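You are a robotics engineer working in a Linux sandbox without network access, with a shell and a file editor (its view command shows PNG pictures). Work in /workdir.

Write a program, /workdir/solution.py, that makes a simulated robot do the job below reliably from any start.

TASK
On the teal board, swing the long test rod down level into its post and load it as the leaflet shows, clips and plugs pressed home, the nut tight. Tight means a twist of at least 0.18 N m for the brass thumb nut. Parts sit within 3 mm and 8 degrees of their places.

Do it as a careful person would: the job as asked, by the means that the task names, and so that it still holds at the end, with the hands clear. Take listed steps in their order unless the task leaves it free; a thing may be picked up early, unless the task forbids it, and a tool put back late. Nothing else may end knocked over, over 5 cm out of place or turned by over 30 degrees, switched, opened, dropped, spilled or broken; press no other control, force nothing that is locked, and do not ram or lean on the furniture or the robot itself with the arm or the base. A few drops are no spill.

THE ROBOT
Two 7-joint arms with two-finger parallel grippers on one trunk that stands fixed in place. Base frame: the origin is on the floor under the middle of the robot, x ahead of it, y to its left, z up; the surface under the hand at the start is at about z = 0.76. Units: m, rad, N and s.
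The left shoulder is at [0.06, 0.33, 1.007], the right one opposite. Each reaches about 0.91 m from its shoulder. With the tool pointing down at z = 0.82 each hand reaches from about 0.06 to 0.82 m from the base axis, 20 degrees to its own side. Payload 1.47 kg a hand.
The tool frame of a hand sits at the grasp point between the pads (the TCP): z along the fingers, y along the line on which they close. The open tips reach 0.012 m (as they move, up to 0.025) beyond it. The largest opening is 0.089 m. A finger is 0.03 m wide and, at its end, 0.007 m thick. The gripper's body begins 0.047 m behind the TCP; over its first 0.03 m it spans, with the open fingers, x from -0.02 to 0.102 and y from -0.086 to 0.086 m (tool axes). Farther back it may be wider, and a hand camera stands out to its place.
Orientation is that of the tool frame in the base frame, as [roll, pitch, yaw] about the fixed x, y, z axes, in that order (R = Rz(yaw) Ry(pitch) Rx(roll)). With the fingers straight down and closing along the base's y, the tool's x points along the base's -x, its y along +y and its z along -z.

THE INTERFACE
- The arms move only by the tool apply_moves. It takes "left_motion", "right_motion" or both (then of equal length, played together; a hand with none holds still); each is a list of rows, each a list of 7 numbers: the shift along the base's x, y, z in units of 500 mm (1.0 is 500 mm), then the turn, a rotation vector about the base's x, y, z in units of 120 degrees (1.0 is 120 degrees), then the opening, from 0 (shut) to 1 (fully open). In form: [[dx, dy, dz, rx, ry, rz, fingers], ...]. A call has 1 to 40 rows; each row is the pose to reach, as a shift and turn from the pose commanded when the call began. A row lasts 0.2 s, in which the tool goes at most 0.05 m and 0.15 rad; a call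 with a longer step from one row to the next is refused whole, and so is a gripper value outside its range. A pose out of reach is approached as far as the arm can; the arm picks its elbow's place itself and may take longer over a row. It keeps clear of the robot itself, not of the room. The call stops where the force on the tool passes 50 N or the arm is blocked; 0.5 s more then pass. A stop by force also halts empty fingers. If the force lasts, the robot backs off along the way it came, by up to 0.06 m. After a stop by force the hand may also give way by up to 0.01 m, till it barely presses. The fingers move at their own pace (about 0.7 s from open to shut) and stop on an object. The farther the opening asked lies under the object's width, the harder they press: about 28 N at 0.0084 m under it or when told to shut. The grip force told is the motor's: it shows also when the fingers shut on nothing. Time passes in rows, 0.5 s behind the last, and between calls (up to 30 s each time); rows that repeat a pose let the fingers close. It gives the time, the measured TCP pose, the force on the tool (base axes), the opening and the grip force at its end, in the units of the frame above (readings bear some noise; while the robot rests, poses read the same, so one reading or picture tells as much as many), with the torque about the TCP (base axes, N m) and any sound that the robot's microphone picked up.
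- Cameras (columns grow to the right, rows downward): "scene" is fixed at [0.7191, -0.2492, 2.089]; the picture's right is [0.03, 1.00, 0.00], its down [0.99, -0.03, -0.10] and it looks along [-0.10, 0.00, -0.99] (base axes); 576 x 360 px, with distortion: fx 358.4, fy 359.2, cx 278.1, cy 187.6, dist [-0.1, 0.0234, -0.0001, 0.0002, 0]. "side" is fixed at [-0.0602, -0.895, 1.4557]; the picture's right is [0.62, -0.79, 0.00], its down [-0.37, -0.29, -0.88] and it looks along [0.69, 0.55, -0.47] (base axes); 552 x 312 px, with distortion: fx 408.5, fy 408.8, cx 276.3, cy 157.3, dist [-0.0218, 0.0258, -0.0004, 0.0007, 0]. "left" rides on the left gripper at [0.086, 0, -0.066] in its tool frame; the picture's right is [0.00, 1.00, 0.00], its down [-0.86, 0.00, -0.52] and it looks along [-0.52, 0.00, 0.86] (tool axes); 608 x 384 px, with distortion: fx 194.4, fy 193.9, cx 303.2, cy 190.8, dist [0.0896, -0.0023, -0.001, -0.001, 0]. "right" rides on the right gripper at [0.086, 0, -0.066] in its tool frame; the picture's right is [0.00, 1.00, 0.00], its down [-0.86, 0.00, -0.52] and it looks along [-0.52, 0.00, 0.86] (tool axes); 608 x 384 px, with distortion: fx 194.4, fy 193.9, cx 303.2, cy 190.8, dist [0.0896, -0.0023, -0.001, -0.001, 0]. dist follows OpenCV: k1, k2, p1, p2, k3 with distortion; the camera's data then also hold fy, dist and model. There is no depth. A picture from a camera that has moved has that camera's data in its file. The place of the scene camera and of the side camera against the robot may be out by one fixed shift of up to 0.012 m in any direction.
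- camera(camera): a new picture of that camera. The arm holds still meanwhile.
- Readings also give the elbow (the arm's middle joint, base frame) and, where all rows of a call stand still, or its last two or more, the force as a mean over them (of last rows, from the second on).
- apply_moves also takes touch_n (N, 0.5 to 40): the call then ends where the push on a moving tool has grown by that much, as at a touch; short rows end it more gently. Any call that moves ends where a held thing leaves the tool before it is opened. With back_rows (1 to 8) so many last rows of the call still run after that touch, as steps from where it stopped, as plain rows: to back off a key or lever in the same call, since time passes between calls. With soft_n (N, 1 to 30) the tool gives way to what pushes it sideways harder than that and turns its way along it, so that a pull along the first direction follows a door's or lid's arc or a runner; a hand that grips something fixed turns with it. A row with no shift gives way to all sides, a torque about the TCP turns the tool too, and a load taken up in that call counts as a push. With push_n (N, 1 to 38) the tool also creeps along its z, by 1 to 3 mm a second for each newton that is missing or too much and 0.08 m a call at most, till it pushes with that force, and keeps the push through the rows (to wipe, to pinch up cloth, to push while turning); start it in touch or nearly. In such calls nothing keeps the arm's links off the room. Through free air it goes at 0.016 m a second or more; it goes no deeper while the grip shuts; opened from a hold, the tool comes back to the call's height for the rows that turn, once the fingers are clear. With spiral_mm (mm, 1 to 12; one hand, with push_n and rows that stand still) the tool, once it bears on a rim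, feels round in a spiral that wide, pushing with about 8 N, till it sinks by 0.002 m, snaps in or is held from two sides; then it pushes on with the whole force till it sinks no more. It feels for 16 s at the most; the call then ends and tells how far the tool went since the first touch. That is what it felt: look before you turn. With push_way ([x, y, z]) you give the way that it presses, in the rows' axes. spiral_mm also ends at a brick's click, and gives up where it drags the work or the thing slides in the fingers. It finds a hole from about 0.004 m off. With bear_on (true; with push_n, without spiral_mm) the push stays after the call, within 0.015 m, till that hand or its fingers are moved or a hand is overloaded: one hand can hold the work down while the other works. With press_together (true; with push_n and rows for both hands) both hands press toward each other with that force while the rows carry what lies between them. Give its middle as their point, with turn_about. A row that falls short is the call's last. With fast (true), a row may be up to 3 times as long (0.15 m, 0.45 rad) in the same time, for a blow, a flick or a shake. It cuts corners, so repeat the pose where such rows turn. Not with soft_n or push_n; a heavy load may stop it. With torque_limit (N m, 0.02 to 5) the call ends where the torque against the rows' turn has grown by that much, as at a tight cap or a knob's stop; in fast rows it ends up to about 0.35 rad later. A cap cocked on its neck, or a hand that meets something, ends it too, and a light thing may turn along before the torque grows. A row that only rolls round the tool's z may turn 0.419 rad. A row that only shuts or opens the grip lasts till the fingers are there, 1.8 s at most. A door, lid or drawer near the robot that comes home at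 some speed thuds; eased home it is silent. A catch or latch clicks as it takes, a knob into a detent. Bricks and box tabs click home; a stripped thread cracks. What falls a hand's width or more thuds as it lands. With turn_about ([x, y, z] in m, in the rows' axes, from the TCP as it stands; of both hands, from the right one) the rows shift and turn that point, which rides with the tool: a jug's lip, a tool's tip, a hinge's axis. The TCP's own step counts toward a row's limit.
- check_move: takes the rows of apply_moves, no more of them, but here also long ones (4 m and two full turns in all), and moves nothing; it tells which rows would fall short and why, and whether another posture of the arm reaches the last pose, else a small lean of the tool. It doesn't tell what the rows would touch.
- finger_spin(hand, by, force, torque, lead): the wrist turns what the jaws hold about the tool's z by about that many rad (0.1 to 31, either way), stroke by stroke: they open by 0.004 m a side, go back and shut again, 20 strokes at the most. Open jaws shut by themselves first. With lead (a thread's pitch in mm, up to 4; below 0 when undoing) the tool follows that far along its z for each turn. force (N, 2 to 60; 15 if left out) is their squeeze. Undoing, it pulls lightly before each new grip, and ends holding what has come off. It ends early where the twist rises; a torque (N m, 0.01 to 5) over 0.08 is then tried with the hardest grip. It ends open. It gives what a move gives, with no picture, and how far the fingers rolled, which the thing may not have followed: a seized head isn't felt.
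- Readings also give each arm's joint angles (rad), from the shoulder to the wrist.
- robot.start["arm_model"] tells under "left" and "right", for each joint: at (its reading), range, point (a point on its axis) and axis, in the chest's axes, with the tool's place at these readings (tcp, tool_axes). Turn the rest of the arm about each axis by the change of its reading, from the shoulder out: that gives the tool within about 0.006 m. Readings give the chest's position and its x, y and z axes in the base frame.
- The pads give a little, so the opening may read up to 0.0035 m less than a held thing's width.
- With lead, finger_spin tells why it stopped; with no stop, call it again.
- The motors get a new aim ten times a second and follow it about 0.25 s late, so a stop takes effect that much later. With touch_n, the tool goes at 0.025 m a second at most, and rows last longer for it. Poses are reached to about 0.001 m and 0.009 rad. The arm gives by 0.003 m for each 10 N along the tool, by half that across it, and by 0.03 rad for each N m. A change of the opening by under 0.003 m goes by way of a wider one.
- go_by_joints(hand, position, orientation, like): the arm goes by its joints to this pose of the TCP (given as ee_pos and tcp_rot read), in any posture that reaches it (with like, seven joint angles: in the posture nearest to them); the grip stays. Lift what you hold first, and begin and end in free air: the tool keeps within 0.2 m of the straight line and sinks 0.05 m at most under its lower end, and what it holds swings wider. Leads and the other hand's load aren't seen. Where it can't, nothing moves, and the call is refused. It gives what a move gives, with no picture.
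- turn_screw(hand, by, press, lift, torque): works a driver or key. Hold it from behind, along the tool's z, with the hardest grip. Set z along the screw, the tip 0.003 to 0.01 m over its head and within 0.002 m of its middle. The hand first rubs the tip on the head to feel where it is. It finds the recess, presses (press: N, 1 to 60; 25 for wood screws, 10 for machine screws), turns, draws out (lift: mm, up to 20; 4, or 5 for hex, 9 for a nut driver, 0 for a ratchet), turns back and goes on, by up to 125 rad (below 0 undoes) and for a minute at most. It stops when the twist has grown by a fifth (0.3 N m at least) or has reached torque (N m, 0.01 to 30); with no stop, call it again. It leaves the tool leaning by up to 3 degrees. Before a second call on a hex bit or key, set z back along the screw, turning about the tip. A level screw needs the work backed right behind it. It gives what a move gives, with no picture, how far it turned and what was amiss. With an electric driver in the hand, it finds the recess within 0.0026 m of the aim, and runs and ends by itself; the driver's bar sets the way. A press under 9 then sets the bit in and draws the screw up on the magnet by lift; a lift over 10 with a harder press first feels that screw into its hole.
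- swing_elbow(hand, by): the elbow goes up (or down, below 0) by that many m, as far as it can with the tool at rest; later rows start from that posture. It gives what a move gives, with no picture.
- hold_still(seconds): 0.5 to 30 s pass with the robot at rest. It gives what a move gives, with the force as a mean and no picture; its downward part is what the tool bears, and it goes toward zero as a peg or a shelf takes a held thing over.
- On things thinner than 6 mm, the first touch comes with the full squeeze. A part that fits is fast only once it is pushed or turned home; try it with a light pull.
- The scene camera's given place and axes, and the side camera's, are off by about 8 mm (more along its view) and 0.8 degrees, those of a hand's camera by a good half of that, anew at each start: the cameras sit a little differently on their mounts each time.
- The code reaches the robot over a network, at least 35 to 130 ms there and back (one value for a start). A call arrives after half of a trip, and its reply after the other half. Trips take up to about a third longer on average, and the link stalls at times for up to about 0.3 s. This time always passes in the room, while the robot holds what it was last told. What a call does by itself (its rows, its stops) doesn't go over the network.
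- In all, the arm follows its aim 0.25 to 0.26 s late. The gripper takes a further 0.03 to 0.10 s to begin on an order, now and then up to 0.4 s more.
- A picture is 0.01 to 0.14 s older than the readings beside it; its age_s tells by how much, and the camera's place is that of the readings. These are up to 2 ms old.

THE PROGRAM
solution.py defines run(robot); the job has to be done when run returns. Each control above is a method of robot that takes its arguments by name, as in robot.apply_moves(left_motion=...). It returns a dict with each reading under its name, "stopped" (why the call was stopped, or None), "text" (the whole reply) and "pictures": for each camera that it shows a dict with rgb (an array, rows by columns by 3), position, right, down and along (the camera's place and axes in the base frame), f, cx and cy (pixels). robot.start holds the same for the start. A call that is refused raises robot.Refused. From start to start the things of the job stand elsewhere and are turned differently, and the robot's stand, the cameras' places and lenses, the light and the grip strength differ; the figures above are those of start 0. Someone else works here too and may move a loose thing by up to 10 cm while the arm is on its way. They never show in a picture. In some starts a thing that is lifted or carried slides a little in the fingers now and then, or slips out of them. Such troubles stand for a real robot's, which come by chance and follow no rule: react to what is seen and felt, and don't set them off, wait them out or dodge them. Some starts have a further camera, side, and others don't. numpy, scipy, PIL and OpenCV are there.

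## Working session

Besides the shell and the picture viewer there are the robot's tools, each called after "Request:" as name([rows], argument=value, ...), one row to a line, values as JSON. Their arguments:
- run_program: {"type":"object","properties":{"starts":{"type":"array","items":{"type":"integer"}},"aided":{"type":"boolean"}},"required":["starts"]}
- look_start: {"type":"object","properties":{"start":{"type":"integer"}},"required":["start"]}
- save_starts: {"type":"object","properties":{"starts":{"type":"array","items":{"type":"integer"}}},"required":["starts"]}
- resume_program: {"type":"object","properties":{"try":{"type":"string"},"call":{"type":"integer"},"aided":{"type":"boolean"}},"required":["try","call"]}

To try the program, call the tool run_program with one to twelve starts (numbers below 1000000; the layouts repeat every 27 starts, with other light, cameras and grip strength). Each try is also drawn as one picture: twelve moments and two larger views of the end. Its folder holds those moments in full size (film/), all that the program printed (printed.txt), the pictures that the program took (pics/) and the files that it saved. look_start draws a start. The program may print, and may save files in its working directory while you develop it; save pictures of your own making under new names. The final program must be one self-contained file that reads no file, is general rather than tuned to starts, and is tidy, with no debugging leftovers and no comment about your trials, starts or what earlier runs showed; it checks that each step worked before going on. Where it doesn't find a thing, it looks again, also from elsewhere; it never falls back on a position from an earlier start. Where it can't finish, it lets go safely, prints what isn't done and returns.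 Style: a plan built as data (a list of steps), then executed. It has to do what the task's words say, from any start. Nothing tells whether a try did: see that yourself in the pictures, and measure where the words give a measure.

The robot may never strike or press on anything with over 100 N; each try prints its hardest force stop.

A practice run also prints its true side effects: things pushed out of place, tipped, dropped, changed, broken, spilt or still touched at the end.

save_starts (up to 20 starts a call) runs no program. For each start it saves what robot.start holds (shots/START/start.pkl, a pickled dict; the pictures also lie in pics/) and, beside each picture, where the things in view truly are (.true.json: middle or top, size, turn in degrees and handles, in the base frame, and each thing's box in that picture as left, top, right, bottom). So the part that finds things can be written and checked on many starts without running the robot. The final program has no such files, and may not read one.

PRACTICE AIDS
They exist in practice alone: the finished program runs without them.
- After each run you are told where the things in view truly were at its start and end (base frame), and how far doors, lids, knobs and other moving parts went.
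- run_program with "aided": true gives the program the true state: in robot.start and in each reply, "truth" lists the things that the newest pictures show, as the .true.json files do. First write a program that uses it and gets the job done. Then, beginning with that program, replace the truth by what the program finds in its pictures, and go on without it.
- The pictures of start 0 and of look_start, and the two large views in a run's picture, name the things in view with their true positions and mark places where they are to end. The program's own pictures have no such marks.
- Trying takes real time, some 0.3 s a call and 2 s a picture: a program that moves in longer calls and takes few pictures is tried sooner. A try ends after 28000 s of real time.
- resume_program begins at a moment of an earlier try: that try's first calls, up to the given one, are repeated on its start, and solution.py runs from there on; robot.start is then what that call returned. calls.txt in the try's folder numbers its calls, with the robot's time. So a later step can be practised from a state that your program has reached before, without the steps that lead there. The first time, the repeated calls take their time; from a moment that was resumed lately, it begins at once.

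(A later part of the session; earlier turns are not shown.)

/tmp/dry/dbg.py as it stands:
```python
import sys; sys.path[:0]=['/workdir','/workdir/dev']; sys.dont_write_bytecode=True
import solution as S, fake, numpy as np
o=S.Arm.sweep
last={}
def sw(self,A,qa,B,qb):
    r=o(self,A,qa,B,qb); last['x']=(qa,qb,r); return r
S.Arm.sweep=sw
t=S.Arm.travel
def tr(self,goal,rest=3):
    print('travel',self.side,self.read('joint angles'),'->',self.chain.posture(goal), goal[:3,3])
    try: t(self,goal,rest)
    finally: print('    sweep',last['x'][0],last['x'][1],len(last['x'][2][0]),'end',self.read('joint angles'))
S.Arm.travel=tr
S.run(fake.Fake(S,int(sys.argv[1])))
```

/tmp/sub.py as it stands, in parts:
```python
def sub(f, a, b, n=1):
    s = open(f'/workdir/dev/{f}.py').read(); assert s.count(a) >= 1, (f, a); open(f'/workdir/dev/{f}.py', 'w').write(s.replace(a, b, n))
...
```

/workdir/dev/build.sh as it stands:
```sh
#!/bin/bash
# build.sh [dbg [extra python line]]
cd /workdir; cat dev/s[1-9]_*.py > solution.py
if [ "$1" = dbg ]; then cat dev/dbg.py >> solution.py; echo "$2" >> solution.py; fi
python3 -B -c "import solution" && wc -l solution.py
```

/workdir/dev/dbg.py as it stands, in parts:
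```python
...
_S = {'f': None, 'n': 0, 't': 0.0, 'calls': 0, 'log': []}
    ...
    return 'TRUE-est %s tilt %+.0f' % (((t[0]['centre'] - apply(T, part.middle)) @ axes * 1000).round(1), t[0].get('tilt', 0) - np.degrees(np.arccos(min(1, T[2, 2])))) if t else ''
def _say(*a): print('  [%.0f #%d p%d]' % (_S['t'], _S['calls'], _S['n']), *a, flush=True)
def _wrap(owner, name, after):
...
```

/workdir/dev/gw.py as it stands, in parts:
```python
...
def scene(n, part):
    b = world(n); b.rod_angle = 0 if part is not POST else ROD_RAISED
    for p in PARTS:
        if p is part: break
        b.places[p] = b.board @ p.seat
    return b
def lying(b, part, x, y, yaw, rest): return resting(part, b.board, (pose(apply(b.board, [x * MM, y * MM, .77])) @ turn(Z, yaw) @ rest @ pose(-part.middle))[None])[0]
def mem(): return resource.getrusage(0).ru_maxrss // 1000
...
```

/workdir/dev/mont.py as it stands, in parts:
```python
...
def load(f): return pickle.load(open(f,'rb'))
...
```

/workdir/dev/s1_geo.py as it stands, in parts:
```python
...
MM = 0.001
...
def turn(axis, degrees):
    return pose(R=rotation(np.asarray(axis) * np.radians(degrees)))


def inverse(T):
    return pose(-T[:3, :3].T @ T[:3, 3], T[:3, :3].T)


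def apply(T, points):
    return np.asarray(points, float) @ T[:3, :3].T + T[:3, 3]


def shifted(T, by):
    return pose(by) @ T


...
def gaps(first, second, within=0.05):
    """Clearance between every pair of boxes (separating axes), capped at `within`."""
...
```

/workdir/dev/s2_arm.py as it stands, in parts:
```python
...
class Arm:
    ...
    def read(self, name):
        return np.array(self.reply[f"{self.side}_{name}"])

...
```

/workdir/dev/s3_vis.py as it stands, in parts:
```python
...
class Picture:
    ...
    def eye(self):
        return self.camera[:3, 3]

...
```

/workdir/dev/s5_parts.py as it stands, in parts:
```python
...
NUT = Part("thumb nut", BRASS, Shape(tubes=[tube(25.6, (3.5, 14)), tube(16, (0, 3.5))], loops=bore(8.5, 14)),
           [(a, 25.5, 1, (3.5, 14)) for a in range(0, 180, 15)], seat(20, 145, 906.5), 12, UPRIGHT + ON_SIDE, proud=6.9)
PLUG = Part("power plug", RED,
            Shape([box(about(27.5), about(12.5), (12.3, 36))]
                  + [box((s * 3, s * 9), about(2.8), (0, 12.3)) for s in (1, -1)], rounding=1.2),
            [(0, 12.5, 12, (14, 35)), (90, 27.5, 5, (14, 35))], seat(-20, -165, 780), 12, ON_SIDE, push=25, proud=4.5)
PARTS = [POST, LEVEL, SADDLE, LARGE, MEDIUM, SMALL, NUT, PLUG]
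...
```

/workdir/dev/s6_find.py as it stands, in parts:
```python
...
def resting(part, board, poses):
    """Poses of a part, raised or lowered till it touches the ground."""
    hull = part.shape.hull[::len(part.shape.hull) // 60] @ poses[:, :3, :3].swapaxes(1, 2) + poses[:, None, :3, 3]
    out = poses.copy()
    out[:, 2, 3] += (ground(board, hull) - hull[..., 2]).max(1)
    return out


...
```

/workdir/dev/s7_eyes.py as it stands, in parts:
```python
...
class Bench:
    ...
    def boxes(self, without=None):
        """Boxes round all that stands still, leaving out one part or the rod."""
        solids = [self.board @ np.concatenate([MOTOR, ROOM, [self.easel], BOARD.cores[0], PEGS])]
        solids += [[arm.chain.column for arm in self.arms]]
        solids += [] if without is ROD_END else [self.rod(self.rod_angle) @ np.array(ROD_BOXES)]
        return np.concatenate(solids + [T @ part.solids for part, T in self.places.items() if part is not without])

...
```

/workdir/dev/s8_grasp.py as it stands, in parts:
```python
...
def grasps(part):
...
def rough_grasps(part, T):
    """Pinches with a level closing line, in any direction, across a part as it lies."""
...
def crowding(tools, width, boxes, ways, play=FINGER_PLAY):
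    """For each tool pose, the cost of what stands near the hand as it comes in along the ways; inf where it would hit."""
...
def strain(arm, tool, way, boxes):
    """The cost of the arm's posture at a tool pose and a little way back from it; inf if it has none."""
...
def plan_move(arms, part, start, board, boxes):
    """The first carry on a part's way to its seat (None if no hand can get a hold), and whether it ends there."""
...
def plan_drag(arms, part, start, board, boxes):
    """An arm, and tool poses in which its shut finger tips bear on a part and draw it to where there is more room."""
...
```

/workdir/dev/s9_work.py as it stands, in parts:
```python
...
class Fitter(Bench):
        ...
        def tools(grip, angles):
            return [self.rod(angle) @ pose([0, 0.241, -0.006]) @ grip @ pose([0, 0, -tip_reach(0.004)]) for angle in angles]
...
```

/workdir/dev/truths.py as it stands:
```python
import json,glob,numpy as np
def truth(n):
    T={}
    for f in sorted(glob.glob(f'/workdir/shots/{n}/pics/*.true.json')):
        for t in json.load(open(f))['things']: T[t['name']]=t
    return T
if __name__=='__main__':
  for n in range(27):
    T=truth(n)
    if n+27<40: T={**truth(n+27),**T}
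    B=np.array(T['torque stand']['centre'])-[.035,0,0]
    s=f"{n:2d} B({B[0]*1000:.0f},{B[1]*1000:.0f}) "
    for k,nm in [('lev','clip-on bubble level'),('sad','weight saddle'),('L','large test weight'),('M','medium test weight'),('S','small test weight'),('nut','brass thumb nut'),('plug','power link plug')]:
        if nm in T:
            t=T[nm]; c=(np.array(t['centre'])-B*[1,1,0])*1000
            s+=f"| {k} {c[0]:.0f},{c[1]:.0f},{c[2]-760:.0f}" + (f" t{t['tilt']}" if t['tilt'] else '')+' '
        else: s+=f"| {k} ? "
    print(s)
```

```bash
cd /workdir; cat dev/s6_find.py; cat dev/gw.py; cat dev/g12.py
```

```text
# ---------------------------------------------------------------- finding parts in pictures

SIDES = np.array([turn(axis, angle)[:3, :3] for axis, angle in ((X, 0), (X, 90), (Y, 90), (X, 180))])
TABLE_AREA = (-0.18, 0.33), (-0.52, 0.54)


@per_picture
def depths(picture):
    """For each pixel, how far the camera can see (along its axis) before one of the blockers."""
    rows, columns = np.array(picture.rgb.shape[:2]) // 4
    rays = picture.rays(np.dstack(np.meshgrid(np.arange(columns), np.arange(rows))) * 4 + 1.5)
    far = open_share(picture.eye + rays, picture.eye, picture.blockers) * (rays @ picture.camera[:3, 2])
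    far = cv2.resize(np.float32(far).reshape(rows, columns), picture.rgb.shape[1::-1], interpolation=cv2.INTER_NEAREST)
    return cv2.copyMakeBorder(far[2:-2, 2:-2], 2, 2, 2, 2, cv2.BORDER_CONSTANT, value=0)


@per_picture
def strange_edges(picture):
    """The edges that nothing known explains, as strength times (cos, sin) of twice their direction."""
    gx, gy = (cv2.Sobel(picture.tones, cv2.CV_32F, 1 - i, i, scale=1 / 8) for i in (0, 1))
    doubled = np.dstack([(gx * gx - gy * gy).sum(2), 2 * (gx * gy).sum(2)])
    power = np.hypot(doubled[..., 0], doubled[..., 1]) + 1e-6
    slope = np.sqrt(power)
    noise = 1.5 * np.median(slope)
    strength = ramp(slope, noise, noise + 5) * ramp(slope / cv2.dilate(slope, np.ones((3, 3))), 0.55, 0.9)
    for shape, T in picture.known:
        _, at, normals, _ = contour(picture, shape, T)
        along = normals[:, ::-1] * [1, -1] * 0.6 * shape.spacing * picture.focal[0] / np.linalg.norm(picture.eye - T[:3, 3] - shape.points.mean(0))
        cv2.polylines(strength, np.int32(np.round(np.stack([at - along, at + along], 1))), False, 0, 2)
    return doubled * (strength / power)[..., None]


@per_picture
def edge_field(picture, blur):
    field = cv2.GaussianBlur(strange_edges(picture), (0, 0), blur) * (1.5 * blur)
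    return field / np.maximum(np.hypot(field[..., :1], field[..., 1:]), 1)


@per_picture
def clutter(picture):
    """A layer that is high at strange edges of things darker or lighter than what lies around them."""
    brightness = colours(picture)[2]
    around = cv2.medianBlur(np.uint8(np.clip(brightness, 0, 2) * 120), 31) / np.float32(120)
    unlike = cv2.dilate(ramp(np.abs(np.log((brightness + 0.03) / (around + 0.03))), 0.15, 0.4), np.ones((3, 3)))
    return np.hypot(*np.moveaxis(strange_edges(picture), -1, 0)) * unlike * (depths(picture) > 0.08)


@functools.lru_cache(None)
def outlines(part, count=96):
    """Directions all round a part, and for each so many of its visible edge points, their steps and silhouette flags."""
    k = np.arange(500) + 0.5
    z = 1 - k / 250
    directions = np.c_[np.sqrt(1 - z * z) * np.cos(2.4 * k), np.sqrt(1 - z * z) * np.sin(2.4 * k), z]
    table = []
    for direction in directions:
        points, tangents, out, rim = part.shape.outline(part.middle + 0.17 * direction)
        steps = tangents * np.sign((np.cross(tangents, direction) * out).sum(1, keepdims=True))
        picks = np.int32((np.arange(count) + 0.5) * len(points) / count)
        table.append(np.c_[points, steps * part.shape.spacing * len(points) / count, rim][picks])
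    return np.float32(directions), np.float32(table)


def support(picture, edges, local, blur, colour=None):
    """For each camera-frame pose with its table of edges: the length (pixels) that the picture bears out, and that in view."""
    turned = np.float32(local[:, :3, :3].swapaxes(1, 2))
    points, steps, rim = edges[..., :3] @ turned + np.float32(local[:, None, :3, 3]), edges[..., 3:6] @ turned, edges[..., 6]
    at, depth = picture.pixels(points), np.maximum(points[..., 2], 1e-3)
    ny, nx = (s * (steps[..., i] - points[..., i] / depth * steps[..., 2]) / depth * picture.focal[i] for i, s in ((0, 1), (1, -1)))
    length = np.hypot(nx, ny) + 1e-6
    nx, ny = nx / length, ny / length
    length *= (sample(depths(picture), at) > depth - 0.004) * (0.6 + 0.4 * rim)
    field = sample(edge_field(picture, blur), at)
    found = field[..., 0] * (nx * nx - ny * ny) + field[..., 1] * 2 * nx * ny
    if colour:
        paint, reach = cv2.GaussianBlur(colour(picture), (0, 0), 0.7 * blur), np.stack([nx, ny], -1) * (1 + blur)
        found = 0.6 * found + 0.8 * rim * (sample(paint, at - reach) - sample(paint, at + reach))
    return (found * length).sum(1), length.sum(1)


def match(pictures, part, poses, tolerance, stride=1):
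    """How well the pictures show a part in each of these poses: a score, and the share of its edges that they bear out."""
    directions, table = outlines(part)
    found, length = np.zeros(len(poses)), np.zeros(len(poses))
    for picture in pictures:
        local = inverse(picture.camera) @ poses
        middles = local[:, :3, :3] @ part.middle + local[:, :3, 3]
        seen = np.nonzero(picture.inside(picture.pixels(middles), -20) & (middles[:, 2] > 0.02))[0]
        if len(seen):
            blur = max(1.0, round(tolerance * picture.focal[0] / np.median(middles[seen, 2]) * 2) / 2)
            for i in range(0, len(seen), 4000):
                some = seen[i:i + 4000]
                facing = np.argmax(np.float32(-middles[some, None] @ local[some, :3, :3])[:, 0] @ directions.T, 1)
                got = support(picture, table[facing, ::stride], local[some], min(blur, 6.0), part.colour)
                found[some] += got[0] * stride
                length[some] += got[1] * stride
    return found - 0.25 * length, found / (length + 20)


def ground(board, points):
    """The height of the table, the board or the stand's plate under each point."""
    x, y = np.moveaxis(apply(inverse(board), points)[..., :2], -1, 0)
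    return TABLE + 0.012 * ((abs(x) < 0.14) & (abs(y) < 0.33)) + 0.006 * ((abs(x - 0.035) < 0.075) & (abs(y) < 0.195))


def stirred(part, poses, twists):
    """Poses of a part, moved by twists[:, :3] and turned about its middle by twists[:, 3:]."""
    out = np.tile(np.eye(4), (len(twists), 1, 1))
    out[:, :3, :3] = Rotation.from_rotvec(twists[:, 3:]).as_matrix() @ poses[..., :3, :3]
    out[:, :3, 3] = poses[..., :3, 3] + twists[:, :3] + (poses[..., :3, :3] - out[:, :3, :3]) @ part.middle
    return out


def resting(part, board, poses):
    """Poses of a part, raised or lowered till it touches the ground."""
    hull = part.shape.hull[::len(part.shape.hull) // 60] @ poses[:, :3, :3].swapaxes(1, 2) + poses[:, None, :3, 3]
    out = poses.copy()
    out[:, 2, 3] += (ground(board, hull) - hull[..., 2]).max(1)
    return out


def likely_spots(pictures, part, board, area, taken):
    """The points in an area of the board's frame where the pictures show most of a part's colour, or of strange edges."""
    cell = 0.004
    x, y = np.meshgrid(*(np.arange(*span, cell) for span in area))
    points = apply(board, np.dstack([x, y, 0 * x]))
    points[..., 2] = ground(board, points) + 0.011
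    votes, views = np.zeros(x.shape), np.full(x.shape, 0.3)
    for picture in pictures:
        local = apply(inverse(picture.camera), points)
        at, depth = picture.pixels(local), np.maximum(local[..., 2], 1e-3)
        weight = (sample(depths(picture), at) > depth) * (depth > 0.02) * np.minimum(1, 0.3 / depth) ** 2
        shown = weight * sample(cv2.blur((part.colour or clutter)(picture), (3, 3)), at)
        shown, weight = (cv2.GaussianBlur(layer, (0, 0), 0.007 / cell) for layer in (shown, weight))
        votes += np.sqrt(shown * weight)
        views += weight
    heat = (votes / views) ** 2
    for middle in taken:
        heat[np.linalg.norm((points - middle) * [1, 1, 0.5], axis=2) < 0.023] = 0
    warm = heat > max(0.002, (0.3 if part.colour else 0.05) * heat.max())
    return points[warm][np.argsort(-heat[warm])][:1000]


def distinct(part, poses, scores, count, size):
    """The best poses, no two of them alike within about this size (m)."""
    order = np.argsort(-scores)[:30 * count]
    length = poses[order, :3, 0] * (not part.is_round)
    marks = np.c_[poses[order, :3, :3] @ part.middle + poses[order, :3, 3], 0.015 * poses[order, :3, 2],
                  0.008 * (length[:, :, None] * length[:, None]).reshape(-1, 9)]
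    kept = []
    while len(order) and len(kept) < count:
        kept.append(order[0])
        far = np.linalg.norm(marks - marks[0], axis=1) > size
        order, marks = order[far], marks[far]
    return poses[kept]


def climb(pictures, part, poses, vary):
    """The few best poses that ever finer random trials reach from these; vary(poses, twists) makes the trials."""
    rng = np.random.default_rng(0)
    for tolerance, keep, trials in ((3.0, 60, 60), (2.2, 24, 100), (1.4, 10, 200), (0.9, 6, 0)):
        scores = match(pictures, part, poses, tolerance * MM, 2 if tolerance > 2 else 1)[0]
        poses = distinct(part, poses, scores, keep, 0.003 + tolerance * MM)
        if trials:
            poses = np.repeat(poses, trials, 0)
            sizes = tolerance * MM * rng.choice([0, 0.4, 1], (len(poses), 1), p=[0.05, 0.45, 0.5])
            poses = vary(poses, rng.normal(size=(len(poses), 6)) * sizes * [1, 1, 1, 50, 50, 50])
    return poses


def search(pictures, part, board, spots):
    """The poses in which a part may lie on the ground near the spots, the likeliest first."""
    rng = np.random.default_rng(0)
    count = np.clip(60 * len(spots), 8000, 20000 if part.colour else 60000)
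    yaws = Rotation.from_euler("z", rng.uniform(0, 2 * np.pi, (count, 1))).as_matrix()
    poses = np.tile(np.eye(4), (count, 1, 1))
    poses[:, :3, :3] = yaws @ SIDES[rng.choice(4, count, p=[0.4, 0.35, 0.2, 0.05])]
    poses[:, :3, 3] = np.resize(spots, (count, 3)) - poses[:, :3, :3] @ part.middle
    leans = rng.normal(size=(count, 3)) * rng.choice([0, 0.45], (count, 1), p=[0.6, 0.4])

    def vary(poses, twists):
        twists[::2, 3:5] = 0
        return resting(part, board, stirred(part, poses, twists))
    return climb(pictures, part, resting(part, board, stirred(part, poses, np.c_[rng.normal(0, 0.003, (count, 3)), leans])), vary)


def sharpen(pictures, part, T, spread=(0.002,) * 3 + (0.1,) * 3, axes=np.eye(3)):
    """A part's pose, fitted closely to the edges in the pictures; spread: how free it is along and about the axes."""
    def moved(x):
        return nudged(T @ pose(part.middle), np.r_[axes @ x[:3], axes @ x[3:]]) @ pose(-part.middle)
    return moved(align([(p, part.shape) for p in pictures], lambda x, i: inverse(pictures[i].camera) @ moved(x), spread, (3, 2, 1.5, 1.5)))


def flattened(pictures, part, board, T):
    """The pose in which a part lies flat on the ground, if T is nearly that; else None."""
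    k = 2 if part.is_round else np.argmax(np.abs(T[2, :3]))
    lean = np.cross(T[:3, k] * np.sign(T[2, k]), Z)
    flat = resting(part, board, stirred(part, T, np.r_[0, 0, 0, lean][None]))[0]
    if np.linalg.norm(lean) > 0.13 or part.differ(flat, T)[0] > 0.004:
        return None
    return sharpen(pictures, part, flat, (0.002, 0.002, 1e-6, 1e-6, 1e-6, 0.1))


def in_seat(pictures, part, board, heights):
    """The pose of a part that stands squarely over its seat, at whichever of these heights the pictures show best."""
    poses = np.array([shifted(board @ part.seat, height * Z) for height in heights])
    T = poses[np.argmax(match(pictures, part, poses, 0.8 * MM)[0])]
    close = sharpen(pictures, part, T, (0.0005, 0.0005) + (1e-6,) * 4)
    return close if part.differ(close, T)[0] < 0.002 else T


def best_fit(pictures, part, board, spots, guess):
    """The pose of a part, on the ground near the spots or anywhere near the guess, that close pictures show best."""
    twists = np.random.default_rng(0).normal(size=(3000, 6)) * np.linspace(0, 1, 3000)[:, None] * ([0.007] * 3 + [0.25] * 3)
    poses = list(climb(pictures, part, stirred(part, guess, twists), functools.partial(stirred, part))[:1])
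    poses += list(search(pictures, part, board, spots)[:3]) if len(spots) else []
    poses = [sharpen(pictures, part, T) for T in poses]
    best = poses[np.argmax(match(pictures, part, np.array(poses), 0.6 * MM)[0])]
    poses.append(sharpen(pictures, part, part.overturned(best)))
    flat = [T for T in (flattened(pictures, part, board, T) for T in poses) if T is not None]
    if np.linalg.norm((best - board @ part.seat)[:2] @ np.r_[part.middle, 1]) < 0.01:
        flat.append(in_seat(pictures, part, board, np.arange(0, part.entry, 0.5 * MM)))
    scores = match(pictures, part, np.array(flat + poses), 0.6 * MM)[0]
    scores[:len(flat)] *= 1.12
    sunk = (resting(part, board, np.array(flat + poses)) - np.array(flat + poses))[:, 2, 3] > 0.004
    return (flat + poses)[np.argmax(scores - 0.4 * np.abs(scores) * sunk)]


def label_on_top(pictures, part, T):
    """A weight's pose, turned over if need be so that its top is the face with the white print."""
    radius, height = part.shape.hull[:, [0, 2]].max(0)
    angles, radii = np.meshgrid(np.radians(np.arange(0, 360, 3)), np.arange(0.0055, radius - 0.0012, 0.0005))
    ring = np.dstack([radii * np.cos(angles), radii * np.sin(angles), np.full(radii.shape, height)])
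    prints = []
    for S, picture in itertools.product((T, part.overturned(T)), pictures):
        points = apply(S, ring)
        if unit(picture.eye - points[0, 0]) @ S[:3, 2] > 0.35 and picture.sees(points.reshape(-1, 3)).mean() > 0.9:
            strokes = ndimage.white_tophat(np.log(sample(picture.rgb.min(2), picture.project(points)) + 10), (13, 1))
            prints.append((ndimage.uniform_filter(strokes, (6, 12), mode="wrap").max(), S))
    contrast, S = max(prints, key=lambda found: found[0], default=(1.0, T if T[2, 2] > 0 else part.overturned(T)))
    return S if contrast > 0.25 else part.overturned(S)


def fit_in_hand(picture, part, expected):
    """The pose of a part that may have slid and turned between the pads since it had the expected one.

    One picture hardly tells depth, so the part is taken to slide the way it hangs, or else across the view.
    """
    pads, middle = picture.carrier[:3, 1], apply(expected, part.middle)
    across = unit(np.cross(pads, middle - picture.eye))
    slide = unit(Z - pads * pads[2]) if abs(across[2]) > 0.5 else across
    axes = np.column_stack([slide, pads, np.cross(slide, pads)])

    def merit(poses, tolerance):
        middles = poses[:, :3] @ np.r_[part.middle, 1]
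        turned = Rotation.from_matrix(poses[:, :3, :3] @ expected[:3, :3].T).magnitude()
        odds = 1 - np.sqrt(np.linalg.norm(middles - middle, axis=1)) - 0.3 * np.sqrt(turned)
        return match([picture], part, poses, tolerance)[0] * np.linalg.norm(middles - picture.eye, axis=1) * odds
    poses = stirred(part, expected, np.array([np.r_[slide * s * MM, pads * np.radians(a)]
                                              for s in np.arange(-15, 15.1, 0.5) for a in range(-36, 37, 2)]))
    starts = [(expected, 1e-6)] + [(T, 0.03) for T in distinct(part, poses, merit(poses, 0.8 * MM), 3, 0.003)]
    poses = np.array([sharpen([picture], part, T, (0.002, 1e-6, 1e-6, 1e-6, play, 1e-6), axes) for T, play in starts])
    return poses[np.argmax(merit(poses, 0.6 * MM))]


def shown(picture, part, T):
    """How clearly a picture shows a part in a pose: about 1 if it is plainly there, under 0.5 if it isn't."""
    return match([picture], part, T[None], 0.8 * MM)[1][0] / (0.72 if part.colour else 0.41)
exec(open('/workdir/dev/g1.py').read().split("if __name__")[0])
import resource
def scene(n, part):
    b = world(n); b.rod_angle = 0 if part is not POST else ROD_RAISED
    for p in PARTS:
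        if p is part: break
        b.places[p] = b.board @ p.seat
    return b
def lying(b, part, x, y, yaw, rest): return resting(part, b.board, (pose(apply(b.board, [x * MM, y * MM, .77])) @ turn(Z, yaw) @ rest @ pose(-part.middle))[None])[0]
def mem(): return resource.getrusage(0).ru_maxrss // 1000
def put(arm, T, w):
    q = arm.chain.posture(T); arm.reply = {'stopped': None, f'{arm.side}_ee_pos': T[:3, 3], f'{arm.side}_tcp_rot': Rotation.from_matrix(T[:3, :3]).as_euler('xyz'), f'{arm.side}_opening': w, f'{arm.side}_joint angles': q}; return q is not None
def px(b, P): L = apply(inverse(b.board), P) * 1000; return np.int32(np.stack([400 - L[..., 1] * .9, 230 - L[..., 0] * .9], -1))
def plan_view(b):
    im = np.full((410, 800, 3), 255, np.uint8)
    for B in sorted(b.boxes(), key=lambda B: B[2, 3] + np.abs(B[2, :3]).sum()):
        top = B[2, 3] + np.abs(B[2, :3]).sum(); g = int(np.clip(235 - (top - .76) * 700, 90, 240))
        cv2.fillConvexPoly(im, cv2.convexHull(px(b, apply(B, list(itertools.product((-1, 1), repeat=3))))), (g, g, g))
    return im
"""random drops: g12.py seed count"""
exec(open('/workdir/dev/gw.py').read())
rng = np.random.default_rng(int(sys.argv[1]))
def rests_of(part):
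    r = {'up': np.eye(4), 'side': turn(X, 90), 'down': turn(X, 180)}
    if not part.is_round: r['end'] = turn(Y, 90)
    if part is SADDLE: r['down'] = turn(X, 100)
    if part in (PLUG, POST): r.pop('up')
    if part is POST: r.pop('down')
    return r
cases = [(p, k) for p in PARTS for k in rests_of(p)][int(sys.argv[1]) % 2::2]
for part, k in cases:
  line = f'{part.name} {k}:'
  for _ in range(int(sys.argv[2])):
    n = rng.choice(ALL); b = scene(n, part); b.places.pop(part, None); boxes = b.boxes(part)
    while True:
        x, y = rng.uniform(-130, 110), rng.uniform(-300, 280)
        if x > 10 and -230 < y < 60: continue
        T = lying(b, part, x, y, rng.uniform(0, 360), rests_of(part)[k])
        if gaps(shifted(T, 2 * MM * Z) @ part.solids, boxes).min() > 0: break
    t0 = time.time(); txt = ''
    for i in range(5):
        c, last = plan_move(b.arms, part, T, b.board, boxes)
        if c is None:
            try: arm, tools = plan_drag(b.arms, part, T, b.board, boxes)
            except Trouble: txt += 'NONE!!'; break
            T = resting(part, b.board, shifted(T, tools[-1][:3, 3] - tools[0][:3, 3])[None])[0]; txt += 'D'; continue
        txt += 'R' if c.grasp.rough else 'c' if c.cost < 6 else 'C'; T = c.goal
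        if last: break
    else: txt += 'LOOP!!'
    line += f' {txt}' + (f'({n % 27}:{x:.0f},{y:.0f})' if '!' in txt or 'D' in txt else '') + (f'[{time.time() - t0:.0f}s]' if time.time() - t0 > 15 else '')
  print(line, mem(), flush=True)
```

```bash
cd /workdir; cat > dev/g13.py <<'EOF'
"""g13.py part rest seed count : timing of plan_move"""
exec(open('/workdir/dev/gw.py').read())
import cProfile, pstats
part = {p.name.split()[0]: p for p in PARTS}.get(sys.argv[1]) or {p.name.split()[1]: p for p in PARTS}[sys.argv[1]]
rest = {'up': np.eye(4), 'side': turn(X, 90), 'down': turn(X, 180), 'end': turn(Y, 90)}[sys.argv[2]]
rng = np.random.default_rng(int(sys.argv[3]))
print(len(grasps(part)))
for _ in range(int(sys.argv[4])):
    n = rng.choice(ALL); b = scene(n, part); b.places.pop(part, None); boxes = b.boxes(part)
    while True:
        x, y = rng.uniform(-130, 110), rng.uniform(-300, 280)
        if x > 10 and -230 < y < 60: continue
        T = lying(b, part, x, y, rng.uniform(0, 360), rest)
        if gaps(shifted(T, 2 * MM * Z) @ part.solids, boxes).min() > 0: break
    txt = f'{part.name} {sys.argv[2]} {n%27}:{x:.0f},{y:.0f}'
    for i in range(5):
        t0 = time.time()
        c, last = plan_move(b.arms, part, T, b.board, boxes)
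        if c is None:
            try: arm, tools = plan_drag(b.arms, part, T, b.board, boxes)
            except Trouble: txt += ' NONE!!'; break
            T = resting(part, b.board, shifted(T, tools[-1][:3, 3] - tools[0][:3, 3])[None])[0]; txt += ' D[%.0f]' % (time.time() - t0); continue
        T = c.goal; txt += ' %s%.1f z%.1f[%.0f]' % ('R' if c.grasp.rough else 'c', c.cost, T[2, 2], time.time() - t0)
        if last: break
    print(txt, mem(), flush=True)
EOF
(timeout 280 python3 dev/g13.py medium down 1 2 &  timeout 280 python3 dev/g13.py nut down 1 2; wait)
```

```text
33552
thumb nut down 11:-28,180 c2.9 z-1.0[8] c5.1 z0.0[27] c3.3 z1.0[1] 240
33552
medium weight down 11:-28,180 c4.5 z0.0[33] c0.6 z0.0[20] c4.2 z1.0[2] 240
thumb nut down 12:2,-284 c1.6 z-1.0[6] c5.1 z0.0[30] c2.9 z1.0[0] 248
medium weight down 12:2,-284 c5.9 z0.0[33] c0.5 z0.0[16] c0.7 z0.0[36] c4.2 z1.0[2] 250
```

```bash
cd /workdir; python3 - <<'EOF'
exec(open('/workdir/dev/sub.py').read())
sub('dbg.py', """def _say(*a): print('  [%.0f #%d p%d]' % (_S['t'], _S['calls'], _S['n']), *a, flush=True)""",
"""_print = print
def _say(*a):
    with open('debug.txt', 'a') as out: _print('  [%.0f #%d p%d]' % (_S['t'], _S['calls'], _S['n']), *a, file=out)
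def print(*a):
    with open('debug.txt', 'a') as out: _print(*a, file=out)
    if not a[0].startswith('done'): _print(*[str(x)[:150] if 'Traceback' not in str(x) else x for x in a], flush=True)""")
EOF
cat dev/sub.py; cat dev/g10.sh; grep -n "drag" runs/015_start124/printed.txt | head -5; sed -n 436,446p runs/015_start124/calls.txt | cut -c1-150
dev/build.sh dbg "RESUME={'log':'/workdir/runs/015_start124/log.pk','picture':80,'layout':16,'step':10}"
```

```text
def sub(f, a, b, n=1):
    s = open(f'/workdir/dev/{f}.py').read(); assert s.count(a) >= 1, (f, a); open(f'/workdir/dev/{f}.py', 'w').write(s.replace(a, b, n))
def between(f, a, b, new):
    s = open(f'/workdir/dev/{f}.py').read(); i = s.index(a); j = s.index(b, i) if b else len(s); open(f'/workdir/dev/{f}.py', 'w').write(s[:i] + new + s[j:])
cd /workdir; (python3 dev/g10.py 54 55 56 57 58 59 60 61 62 63 64 65 > /tmp/a.txt 2>&1 &  python3 dev/g10.py 66 67 68 69 70 71 72 73 75 77 78 79 > /tmp/b.txt 2>&1; wait); cat /tmp/a.txt /tmp/b.txt | tr '|' '\n' | awk '{k=$1; c[k]++; split($4,h,"/"); s[k]+=substr(h[1],2); t[k]+=$5; n[k]+=substr($3,2)} END {for (k in c) if (k !~ /^[0-9]/) printf "%s count %d rows %.0f meanh %.0f t %.1f\n", k, c[k], n[k]/c[k], s[k]/c[k], t[k]/c[k]}' | sort; cat /tmp/a.txt /tmp/b.txt | awk -F'|' '{for (i=2;i<=NF;i++) if ($i ~ /SWEEP|NOWAY/) print $1, $i}'; grep -h -A20 Traceback /tmp/a.txt /tmp/b.txt | cut -c1-150
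111:  [1360 #441 p80] drag right [-30.61 -73.91] z [ 0.2   0.37 -0.91]
115:  [1421 #460 p84] drag right [-30.61 -73.91] z [ 0.2   0.37 -0.91]
119:  [1483 #480 p88] drag right [-30.61 -73.91] z [ 0.2   0.37 -0.91]
123:  [1548 #499 p92] drag right [-30.61 -73.91] z [ 0.2   0.37 -0.91]
127:  [1609 #518 p96] drag right [-30.61 -73.91] z [ 0.2   0.37 -0.91]
436 1347.3 s camera
437 1351.9 s apply_moves
438 1352.0 s camera
439 1358.5 s apply_moves
440 1360.1 s apply_moves
441 1360.2 s camera
442 1378.3 s apply_moves
443 1380.8 s apply_moves
444 1380.8 s camera
445 1384.5 s apply_moves
446 1385.8 s apply_moves
2117 solution.pyTraceback (most recent call last):
  File "<stdin>", line 2, in <module>
  File "<string>", line 2, in sub
FileNotFoundError: [Errno 2] No such file or directory: '/workdir/dev/dbg.py.py'
```

```bash
cd /workdir; python3 - <<'EOF'
exec(open('/workdir/dev/sub.py').read())
sub('dbg', """def _say(*a): print('  [%.0f #%d p%d]' % (_S['t'], _S['calls'], _S['n']), *a, flush=True)""",
"""_print = print
def _say(*a):
    with open('debug.txt', 'a') as out: _print('  [%.0f #%d p%d]' % (_S['t'], _S['calls'], _S['n']), *a, file=out)
def print(*a):
    with open('debug.txt', 'a') as out: _print(*a, file=out)
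    if not a[0].startswith('done'): _print(*[str(x)[:150] if 'Traceback' not in str(x) else x for x in a], flush=True)""")
EOF
dev/build.sh dbg "RESUME={'log':'/workdir/runs/015_start124/log.pk','picture':80,'layout':16,'step':10}; TRIES=2"
```

```text
2122 solution.py
```

Request:
resume_program(try="015_start124", call=441, aided=true)

```text
start 124: the program ran to its end; ended at 2144 s after 291 calls; force stops 0; side effects: none; picture: runs/016_start124/film.png
truly, at the start (base frame, m): large test weight middle [0.406, 0.101, 0.778], turned -91.0 degrees; medium test weight middle [0.345, 0.077, 0.773], turned 82.0 degrees; small test weight middle [0.35, -0.271, 0.774], turned -167.0 degrees; forked rest post middle [0.525, -0.39, 0.814], turned -90.0 degrees; weight saddle middle [0.62, 0.146, 0.807], turned -28.0 degrees; brass thumb nut middle [0.42, -0.131, 0.779], turned -30.0 degrees; clip-on bubble level middle [0.674, -0.145, 0.782], turned -166.0 degrees; power link plug middle [0.613, -0.419, 0.778], turned -108.0 degrees; long test rod middle [0.515, -0.18, 0.977], turned to 54.8 degrees (shut 0.0, open 55.0); torque stand middle [0.53, -0.13, 0.882], turned -90.0 degrees; torque test kit board middle [0.495, -0.13, 0.775], turned -90.0 degrees
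truly, at the end (base frame, m): large test weight middle [0.515, 0.015, 0.879], turned -79.0 degrees; medium test weight middle [0.515, 0.014, 0.891], turned 116.0 degrees; small test weight middle [0.515, 0.014, 0.901], turned -62.0 degrees; forked rest post middle [0.515, -0.055, 0.82], turned 90.0 degrees; weight saddle middle [0.515, 0.015, 0.884], turned -90.0 degrees; brass thumb nut middle [0.515, 0.015, 0.913], turned 58.0 degrees; clip-on bubble level middle [0.515, -0.125, 0.868], turned -90.0 degrees; power link plug middle [0.574, -0.365, 0.778], turned -109.0 degrees
truly, parts that move: long test rod turns from 0 (shut) to 55 (open) degrees: 54.8 at the start, -0.1 to 54.8 on the way, -0.1 at the end; red motor switch turns from -12 (shut) to 12 (open) degrees: 12 at the start, 12 to 12 on the way, 12 at the end; yellow pointer turns from 0 (shut) to 140 (open) degrees: 97 at the start, 97 to 97 on the way, 97 at the end
trouble (press the power plug into its socket): the power plug is not in its place
trouble (press the power plug into its socket): the power plug is not in its place
NOT DONE: press the power plug into its socket
```

```bash
cd /workdir; ls runs/016_start124 runs/016_start124/film | head -40; sed 's/the commanded pose.*//' runs/016_start124/debug.txt | cut -c1-230 | head -40
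```

```text
runs/016_start124:
calls.txt
debug.txt
film
film.png
log.pk
pics
printed.txt
solution.py

runs/016_start124/film:
00_0s.png
01_79s.png
02_122s.png
03_201s.png
04_297s.png
05_460s.png
06_632s.png
07_991s.png
08_1222s.png
09_1518s.png
10_1783s.png
11_2144s.png
  [1372 #445 p2] inspect power plug [  79. -234.  778.] tilt 90 -> [  79. -234.  778.] tilt 90 1.01,1.21 TRUE-est [0.  0.5 0.1] tilt -0
  [1372 #445 p2] drag right [-30.61 -73.91] z [ 0.2   0.37 -0.91]
  [1389 #449 p3] confirm 1.04
  [1401 #455 p3] right {'touch_n': 4} F [-0.1 -0.5  0.6] w0.1 [  70.32 -228.23  813.2 ] | stopped in row 7 (right hand): the force on the tool changed by as much as was asked; 
  [1402 #456 p3] right {'push_n': 5} F [-3.4  0.8  6.8] w0.1 [  70.42 -228.33  813.1 ] | 
  [1407 #457 p3] right {'push_n': 5} F [1.  3.2 3.6] w0.1 [  40.82 -300.93  800.2 ] | 
  [1429 #466 p6] inspect power plug [  50. -306.  778.] tilt 90 -> [  79. -234.  778.] tilt 90 1.05,1.20 TRUE-est [-0.1  0.4  0.1] tilt -0
  [1429 #466 p6] drag right [-30.61 -73.91] z [ 0.17  0.47 -0.87]
  [1448 #470 p7] confirm 0.97
  [1459 #476 p7] right {'touch_n': 4} F [-0.4 -0.6  1.6] w0.0 [  73.52 -233.53  813.5 ] | stopped in row 5 (right hand): the force on the tool changed by as much as was asked; 
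  [1460 #477 p7] right {'push_n': 5} F [-3.5  1.2  5.9] w0.0 [  73.52 -233.53  813.4 ] | 
  [1466 #478 p7] right {'push_n': 5} F [0.5 1.7 4.4] w0.0 [  43.92 -305.83  800.6 ] | 
  [1489 #487 p10] inspect power plug [  50. -306.  778.] tilt 90 -> [  79. -234.  778.] tilt 90 1.00,1.20 TRUE-est [-0.1  0.3  0.1] tilt -0
  [1489 #487 p10] drag right [-30.61 -73.91] z [ 0.17  0.47 -0.87]
  [1505 #491 p11] confirm 0.97
  [1516 #497 p11] right {'touch_n': 4} F [-0.7  0.2  0.9] w0.0 [  72.22 -232.13  813.3 ] | stopped in row 4 (right hand): the force on the tool changed by as much as was asked; 
  [1518 #498 p11] right {'push_n': 5} F [-3.3  0.6  6.3] w0.0 [  72.22 -232.13  813.2 ] | 
  [1522 #499 p11] right {'push_n': 5} F [0.8 3.7 4.8] w0.0 [  43.32 -304.13  800.6 ] | 
  [1546 #508 p14] inspect power plug [  50. -306.  778.] tilt 90 -> [  79. -234.  778.] tilt 90 0.98,1.21 TRUE-est [-0.   0.4  0.1] tilt +0
  [1546 #508 p14] drag right [-30.61 -73.91] z [ 0.25  0.43 -0.87]
  [1562 #511 p15] confirm 0.96
  [1572 #517 p15] right {'touch_n': 4} F [0.4 0.5 0.3] w0.0 [  72.92 -232.73  813.6 ] | stopped in row 4 (right hand): the force on the tool changed by as much as was asked; 
  [1574 #518 p15] right {'push_n': 5} F [-2.1  0.7  4.6] w0.0 [  73.02 -232.73  813.5 ] | 
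  [1579 #519 p15] right {'push_n': 5} F [1.5 2.  4. ] w0.0 [  43.62 -305.93  800.5 ] | 
  [1601 #528 p18] inspect power plug [  50. -307.  778.] tilt 90 -> [  79. -234.  778.] tilt 90 1.02,1.22 TRUE-est [0.  0.6 0.1] tilt -0
  [1601 #528 p18] drag right [-30.61 -73.91] z [-0.2   0.37 -0.91]
  [1620 #532 p19] confirm 0.96
  [1631 #538 p19] right {'touch_n': 4} F [ 0.6 -0.5  0.6] w0.0 [  77.02 -229.53  813.2 ] | stopped in row 6 (right hand): the force on the tool changed by as much as was asked; 
  [1632 #539 p19] right {'push_n': 5} F [-1.2  0.4  4.8] w0.0 [  77.12 -229.53  813.1 ] | 
  [1637 #540 p19] right {'push_n': 5} F [1.8 4.3 4.4] w0.0 [  46.92 -301.63  800.3 ] | 
  [1660 #550 p22] inspect power plug [  49. -306.  778.] tilt 90 -> [  79. -234.  778.] tilt 90 0.96,1.22 TRUE-est [-0.1 -0.2  0.1] tilt -0
  [1660 #550 p22] drag right [-30.61 -73.91] z [-0.2   0.37 -0.91]
  [1678 #554 p23] confirm 0.93
  [1689 #560 p23] right {'touch_n': 4} F [ 0.3 -0.8  0.2] w0.2 [  77.02 -229.43  813.3 ] | stopped in row 5 (right hand): the force on the tool changed by as much as was asked; 
  [1691 #561 p23] right {'push_n': 5} F [-2.3 -0.3  5.6] w0.2 [  77.02 -229.53  813.2 ] | 
  [1696 #562 p23] right {'push_n': 5} F [0.9 3.9 4.1] w0.2 [  47.82 -301.43  800.1 ] | 
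  [1719 #572 p26] inspect power plug [  50. -306.  778.] tilt 90 -> [  79. -234.  778.] tilt 90 1.00,1.21 TRUE-est [-0.1  0.3  0.1] tilt -0
  [1719 #572 p26] drag right [-30.61 -73.91] z [ 0.2   0.37 -0.91]
  [1733 #575 p27] confirm 1.05
  [1744 #581 p27] right {'touch_n': 4} F [-0.4 -0.3  0.3] w0.0 [  70.92 -229.93  813.1 ] | stopped in row 8 (right hand): the force on the tool changed by as much as was asked; 
```

```bash
cd /workdir; python3 dev/truths.py | cut -c1-220; cat dev/g1.py | head -30; cat dev/g5.py | head -20
```

```text
 0 B(545,-30) | lev 64,-284,26 | sad 82,347,35 | L -123,-13,18 | M 122,280,17 | S 35,327,17 | nut -152,-172,10 t25 | plug -139,-277,18 t90 
 1 B(495,-30) | lev 115,-282,26 | sad 136,229,47 | L 39,320,18 | M -42,364,5 | S -79,-2,17 | nut -149,144,12 t56 | plug 39,-349,14 t90 
 2 B(495,20) | lev -112,-47,26 | sad 57,328,47 | L -11,294,18 | M -91,99,17 | S -103,297,17 | nut 56,-303,19 | plug 75,-223,18 t90 
 3 B(445,20) | lev -158,-233,14 | sad -126,17,47 | L 6,296,18 | M -153,224,12 t22 | S -110,313,17 | nut -111,-339,12 t52 | plug 142,-139,19 t117 
 4 B(445,-30) | lev -156,114,14 | sad -124,313,47 | L 43,378,6 | M -124,238,17 | S -83,-80,17 | nut -70,-32,19 | plug -131,-340,14 t94 
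 5 B(495,-130) | lev -69,-316,26 | sad -5,281,47 | L 109,307,18 | M -106,336,15 t30 | S -144,241,15 t51 | nut -117,-264,19 | plug 28,-336,18 
 6 B(495,-30) | lev -45,-375,8 t90 | sad 204,-5,11 t90 | L -106,222,18 | M -129,-36,17 | S 104,288,17 | nut -158,45,7 | plug -67,-105,20 t79 
 7 B(495,-80) | lev -77,-43,26 | sad -99,285,47 | L -123,144,18 | M -16,342,13 t23 | S 99,303,17 | nut 152,-53,13 t90 | plug -119,-311,18 t90 
 8 B(545,70) | lev -120,-28,26 | sad 146,392,11 t90 | L -111,33,18 | M -129,273,17 | S -10,377,5 | nut -85,-132,19 | plug 54,-313,18 t90 
 9 B(545,70) | lev 65,-322,26 | sad -104,277,47 | L 95,258,18 | M -153,-14,12 t22 | S -157,230,5 | nut -24,-286,19 | plug -98,-76,18 t90 
10 B(545,-30) | lev 116,-308,26 | sad 32,319,47 | L 102,262,18 | M -99,-71,17 | S -102,304,17 | nut -130,72,19 | plug -158,8,18 
11 B(545,-80) | lev -66,-363,8 t90 | sad -37,242,47 | L -104,4,18 | M -18,375,5 | S -155,-112,5 | nut -138,221,19 | plug 56,-354,18 
12 B(495,-30) | lev -84,124,26 | sad -122,276,47 | L -2,375,6 | M 126,282,17 | S -145,-215,14 t45 | nut -100,23,19 | plug 9,-360,18 
13 B(495,-80) | lev 23,-325,26 | sad -59,357,35 | L 119,269,18 | M -138,173,17 | S -57,246,17 | nut -149,-57,12 t52 | plug -108,-135,18 t90 
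14 B(545,20) | lev -125,38,26 | sad 129,307,47 | L -24,294,18 | M -124,287,17 | S -134,102,17 | nut -152,-309,13 t90 | plug -33,-333,18 t116 
15 B(445,-30) | lev -86,56,26 | sad -37,398,11 t90 | L -103,313,18 | M -82,212,17 | S -120,131,17 | nut -134,-133,19 | plug -112,-258,18 t90 
16 B(495,-130) | lev 179,-15,22 t90 | sad 125,276,47 | L -89,231,18 | M -150,207,13 t25 | S -145,-141,14 t48 | nut -75,-1,19 | plug 118,-289,18 t90 
17 B(545,-80) | lev -100,-260,26 | sad -45,385,11 t90 | L 26,306,18 | M 120,278,17 | S -139,22,17 | nut -160,-41,7 | plug 69,-223,18 t90 
18 B(545,20) | lev -25,-278,26 | sad -121,270,47 | L -93,140,18 | M 83,368,5 | S -147,-29,13 t37 | nut -95,64,19 | plug 71,-242,18 t90 
19 B(495,-80) | lev 44,-352,8 t90 | sad 192,69,11 t90 | L 12,285,18 | M -152,-16,13 t23 | S -150,288,12 t31 | nut -76,-294,19 | plug 137,-191,19 t78 
20 B(495,-80) | lev -129,-93,26 | sad -59,223,47 | L -117,79,18 | M 23,324,17 | S -85,-30,17 | nut 110,-267,19 | plug -105,-278,18 t90 
21 B(545,-80) | lev -21,-272,26 | sad 136,-22,47 | L -123,309,18 | M -139,87,17 | S -146,232,13 t40 | nut 67,-309,19 | plug -92,-61,18 t90 
22 B(595,-80) | lev 28,-354,14 | sad 83,231,47 | L -64,367,6 | M 89,342,13 t23 | S -110,271,17 | nut 106,-224,19 | plug -15,-294,18 t90 
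23 B(495,70) | lev 127,-271,26 | sad 123,264,47 | L -144,250,17 t26 | M 48,302,17 | S -117,154,17 | nut -130,-45,19 | plug -3,-271,18 t90 
24 B(595,-80) | lev -94,6,26 | sad -42,325,47 | L 84,341,14 t19 | M -126,244,17 | S -74,-133,17 | nut 149,17,12 t50 | plug 101,-270,18 t90 
25 B(495,-130) | lev -143,-347,8 t90 | sad 130,285,47 | L 28,376,6 | M -149,85,13 t26 | S -94,199,17 | nut 58,-347,7 | plug 63,-308,18 t90 
26 B(545,70) | lev -153,-301,14 | sad -5,238,47 | L -91,276,18 | M -113,206,17 | S -104,41,17 | nut -98,-318,19 | plug 110,-271,18 t90 
exec(open('/workdir/dev/data.py').read())
import time
out = {**pickle.load(open('/workdir/dev/closea.pk', 'rb')), **pickle.load(open('/workdir/dev/closeb.pk', 'rb'))}
def world(n):
    d = dataset(n); start = pickle.load(open(f'/workdir/shots/{n % 27}/start.pkl', 'rb'))
    b = Bench(types.SimpleNamespace(start=start)); b.board = B = d['board']; b.easel = inverse(B) @ d['leaflet'] @ EASEL
    b.places = {p: out[n, p.name][0] for p in PARTS if (n, p.name) in out}; b.places[POST] = B @ POST_IN_HOLDER
    if n == 73: b.places[SADDLE] = resting(SADDLE, B, (pose(apply(B, [.192, .069, .77])) @ turn(Z, 60) @ turn(X, 90) @ pose(-SADDLE.middle))[None])[0]
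    if n in (57, 61): b.places[NUT] = NUT.overturned(b.places[NUT])
    return b
if __name__ == '__main__':
  for n in [int(a) for a in sys.argv[1:]] or ALL:
    b = world(n); B = b.board; line = f'{n % 27:2d}'; t0 = time.time()
    for part in PARTS:
        b.rod_angle = 54.8 if part is POST else 0
        if part in b.places:
            T = b.places[part]; tilt = np.degrees(np.arccos(min(1, T[2, 2]))); txt = ''
            for k in range(4):
                try: c, last = plan_move(b.arms, part, T, B, b.boxes(part))
                except Trouble: txt += ' NONE!!'; break
                txt += f' {c.arm.side[0]}{c.cost:.1f}({c.grasp.kind[0]},{c.grasp.kind[1]})'; T = c.goal
                if last: break
            else: txt += ' LOOP!!'
            if k or 'NONE' in txt or c.cost > 3.5: line += f' | {part.name.split()[-1 if "weight" not in part.name[3:] else 0][:3]} t{tilt:.0f}' + txt
        b.places[part] = B @ part.seat
    print(line, f'{time.time() - t0:.0f}s', flush=True)
exec(open('/workdir/dev/g1.py').read().split("if __name__")[0])
CASES = [(56, PLUG), (57, PLUG), (58, PLUG), (60, SADDLE), (61, NUT), (70, LEVEL), (71, PLUG), (73, LEVEL), (73, SADDLE), (73, PLUG), (78, PLUG), (59, PLUG)]
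def scene(n, part):
    b = world(n); b.rod_angle = 0
    for p in PARTS:
        if p is part: break
        b.places[p] = b.board @ p.seat
    return b
if __name__ == '__main__':
  for n, part in CASES[int(sys.argv[1])::2]:
    b = scene(n, part); T = b.places[part]; boxes = b.boxes(part); P = apply(T, part.shape.hull); rng = np.random.default_rng(0); t0 = time.time()
    c = P.mean(0)
    for mode in ('pinch', 'touch'):
        res = []
        for k in range(6000):
            yaw, lean, roll = rng.uniform(0, 360), rng.uniform(-80, 80), rng.normal(0, 10 if mode == 'pinch' else 30)
            R = attitude(yaw, lean) @ turn(X, roll); L = apply(inverse(R), P)
            if mode == 'pinch':
                x0 = L[:, 0].mean() + rng.uniform(-.018, .018); inx = abs(L[:, 0] - x0) < .0155
                if inx.sum() < 10: continue
```

```bash
cd /workdir; cat > dev/g14.py <<'EOF'
exec(open('/workdir/dev/gw.py').read())
def hard():
    for n, part in [(56, PLUG), (71, PLUG), (73, PLUG), (57, PLUG), (61, NUT), (78, NUT)]:
        b = scene(n, part); yield str(n % 27), b, part, b.places[part]
    b = scene(70, PLUG); e = pickle.load(open('/workdir/runs/016_start124/log.pk', 'rb'))[2]
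    yield '16m', b, PLUG, b.board @ inverse(e['board']) @ e['places']['power plug']
if __name__ == '__main__':
  for name, b, part, T in hard():
    boxes = b.boxes(part); G = rough_grasps(part, T)
    cr = np.array([crowding(T @ g.tool, g.width, boxes, -(T @ g.tool)[:3, 2])[0] for g in G])
    ok = [g for g, c in zip(G, cr) if c < np.inf]
    st = [(g.kind, round(g.width * 1000), a.side[0]) for g in ok for a in b.arms if strain(a, T @ g.tool, -(T @ g.tool)[:3, 2], boxes) < np.inf]
    print(name, part.name, (apply(inverse(b.board) @ T, part.middle) * 1000).round(), 'x', T[:3, 0].round(2), 'z', T[:3, 2].round(2), len(G), len(ok), len(st), st[:6], [g.kind for g in ok][:6])
EOF
python3 dev/g14.py
```

```text
2 power plug [  75. -222.  778.] x [-0.15 -0.99 -0.  ] z [-0.99  0.15 -0.  ] 6146 0 0 [] []
17 power plug [  70. -223.  778.] x [-0.8 -0.6 -0. ] z [-0.6  0.8  0. ] 6140 0 0 [] []
19 power plug [ 137. -190.  779.] x [-0.3  -0.93  0.2 ] z [-0.91  0.35  0.23] 5538 0 0 [] []
3 power plug [ 142. -140.  779.] x [-0.49  0.75  0.44] z [ 0.61  0.66 -0.44] 6320 0 0 [] []
7 thumb nut [151. -52. 773.] x [-0.11 -0.86 -0.51] z [ 0.99 -0.08 -0.08] 7386 0 0 [] []
24 thumb nut [149.  17. 773.] x [-0.41  0.74  0.54] z [ 0.79 -0.01  0.62] 6706 0 0 [] []
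16m power plug [  79. -234.  778.] x [-0.29 -0.96  0.  ] z [-0.96  0.29 -0.  ] 6150 0 0 [] []
```

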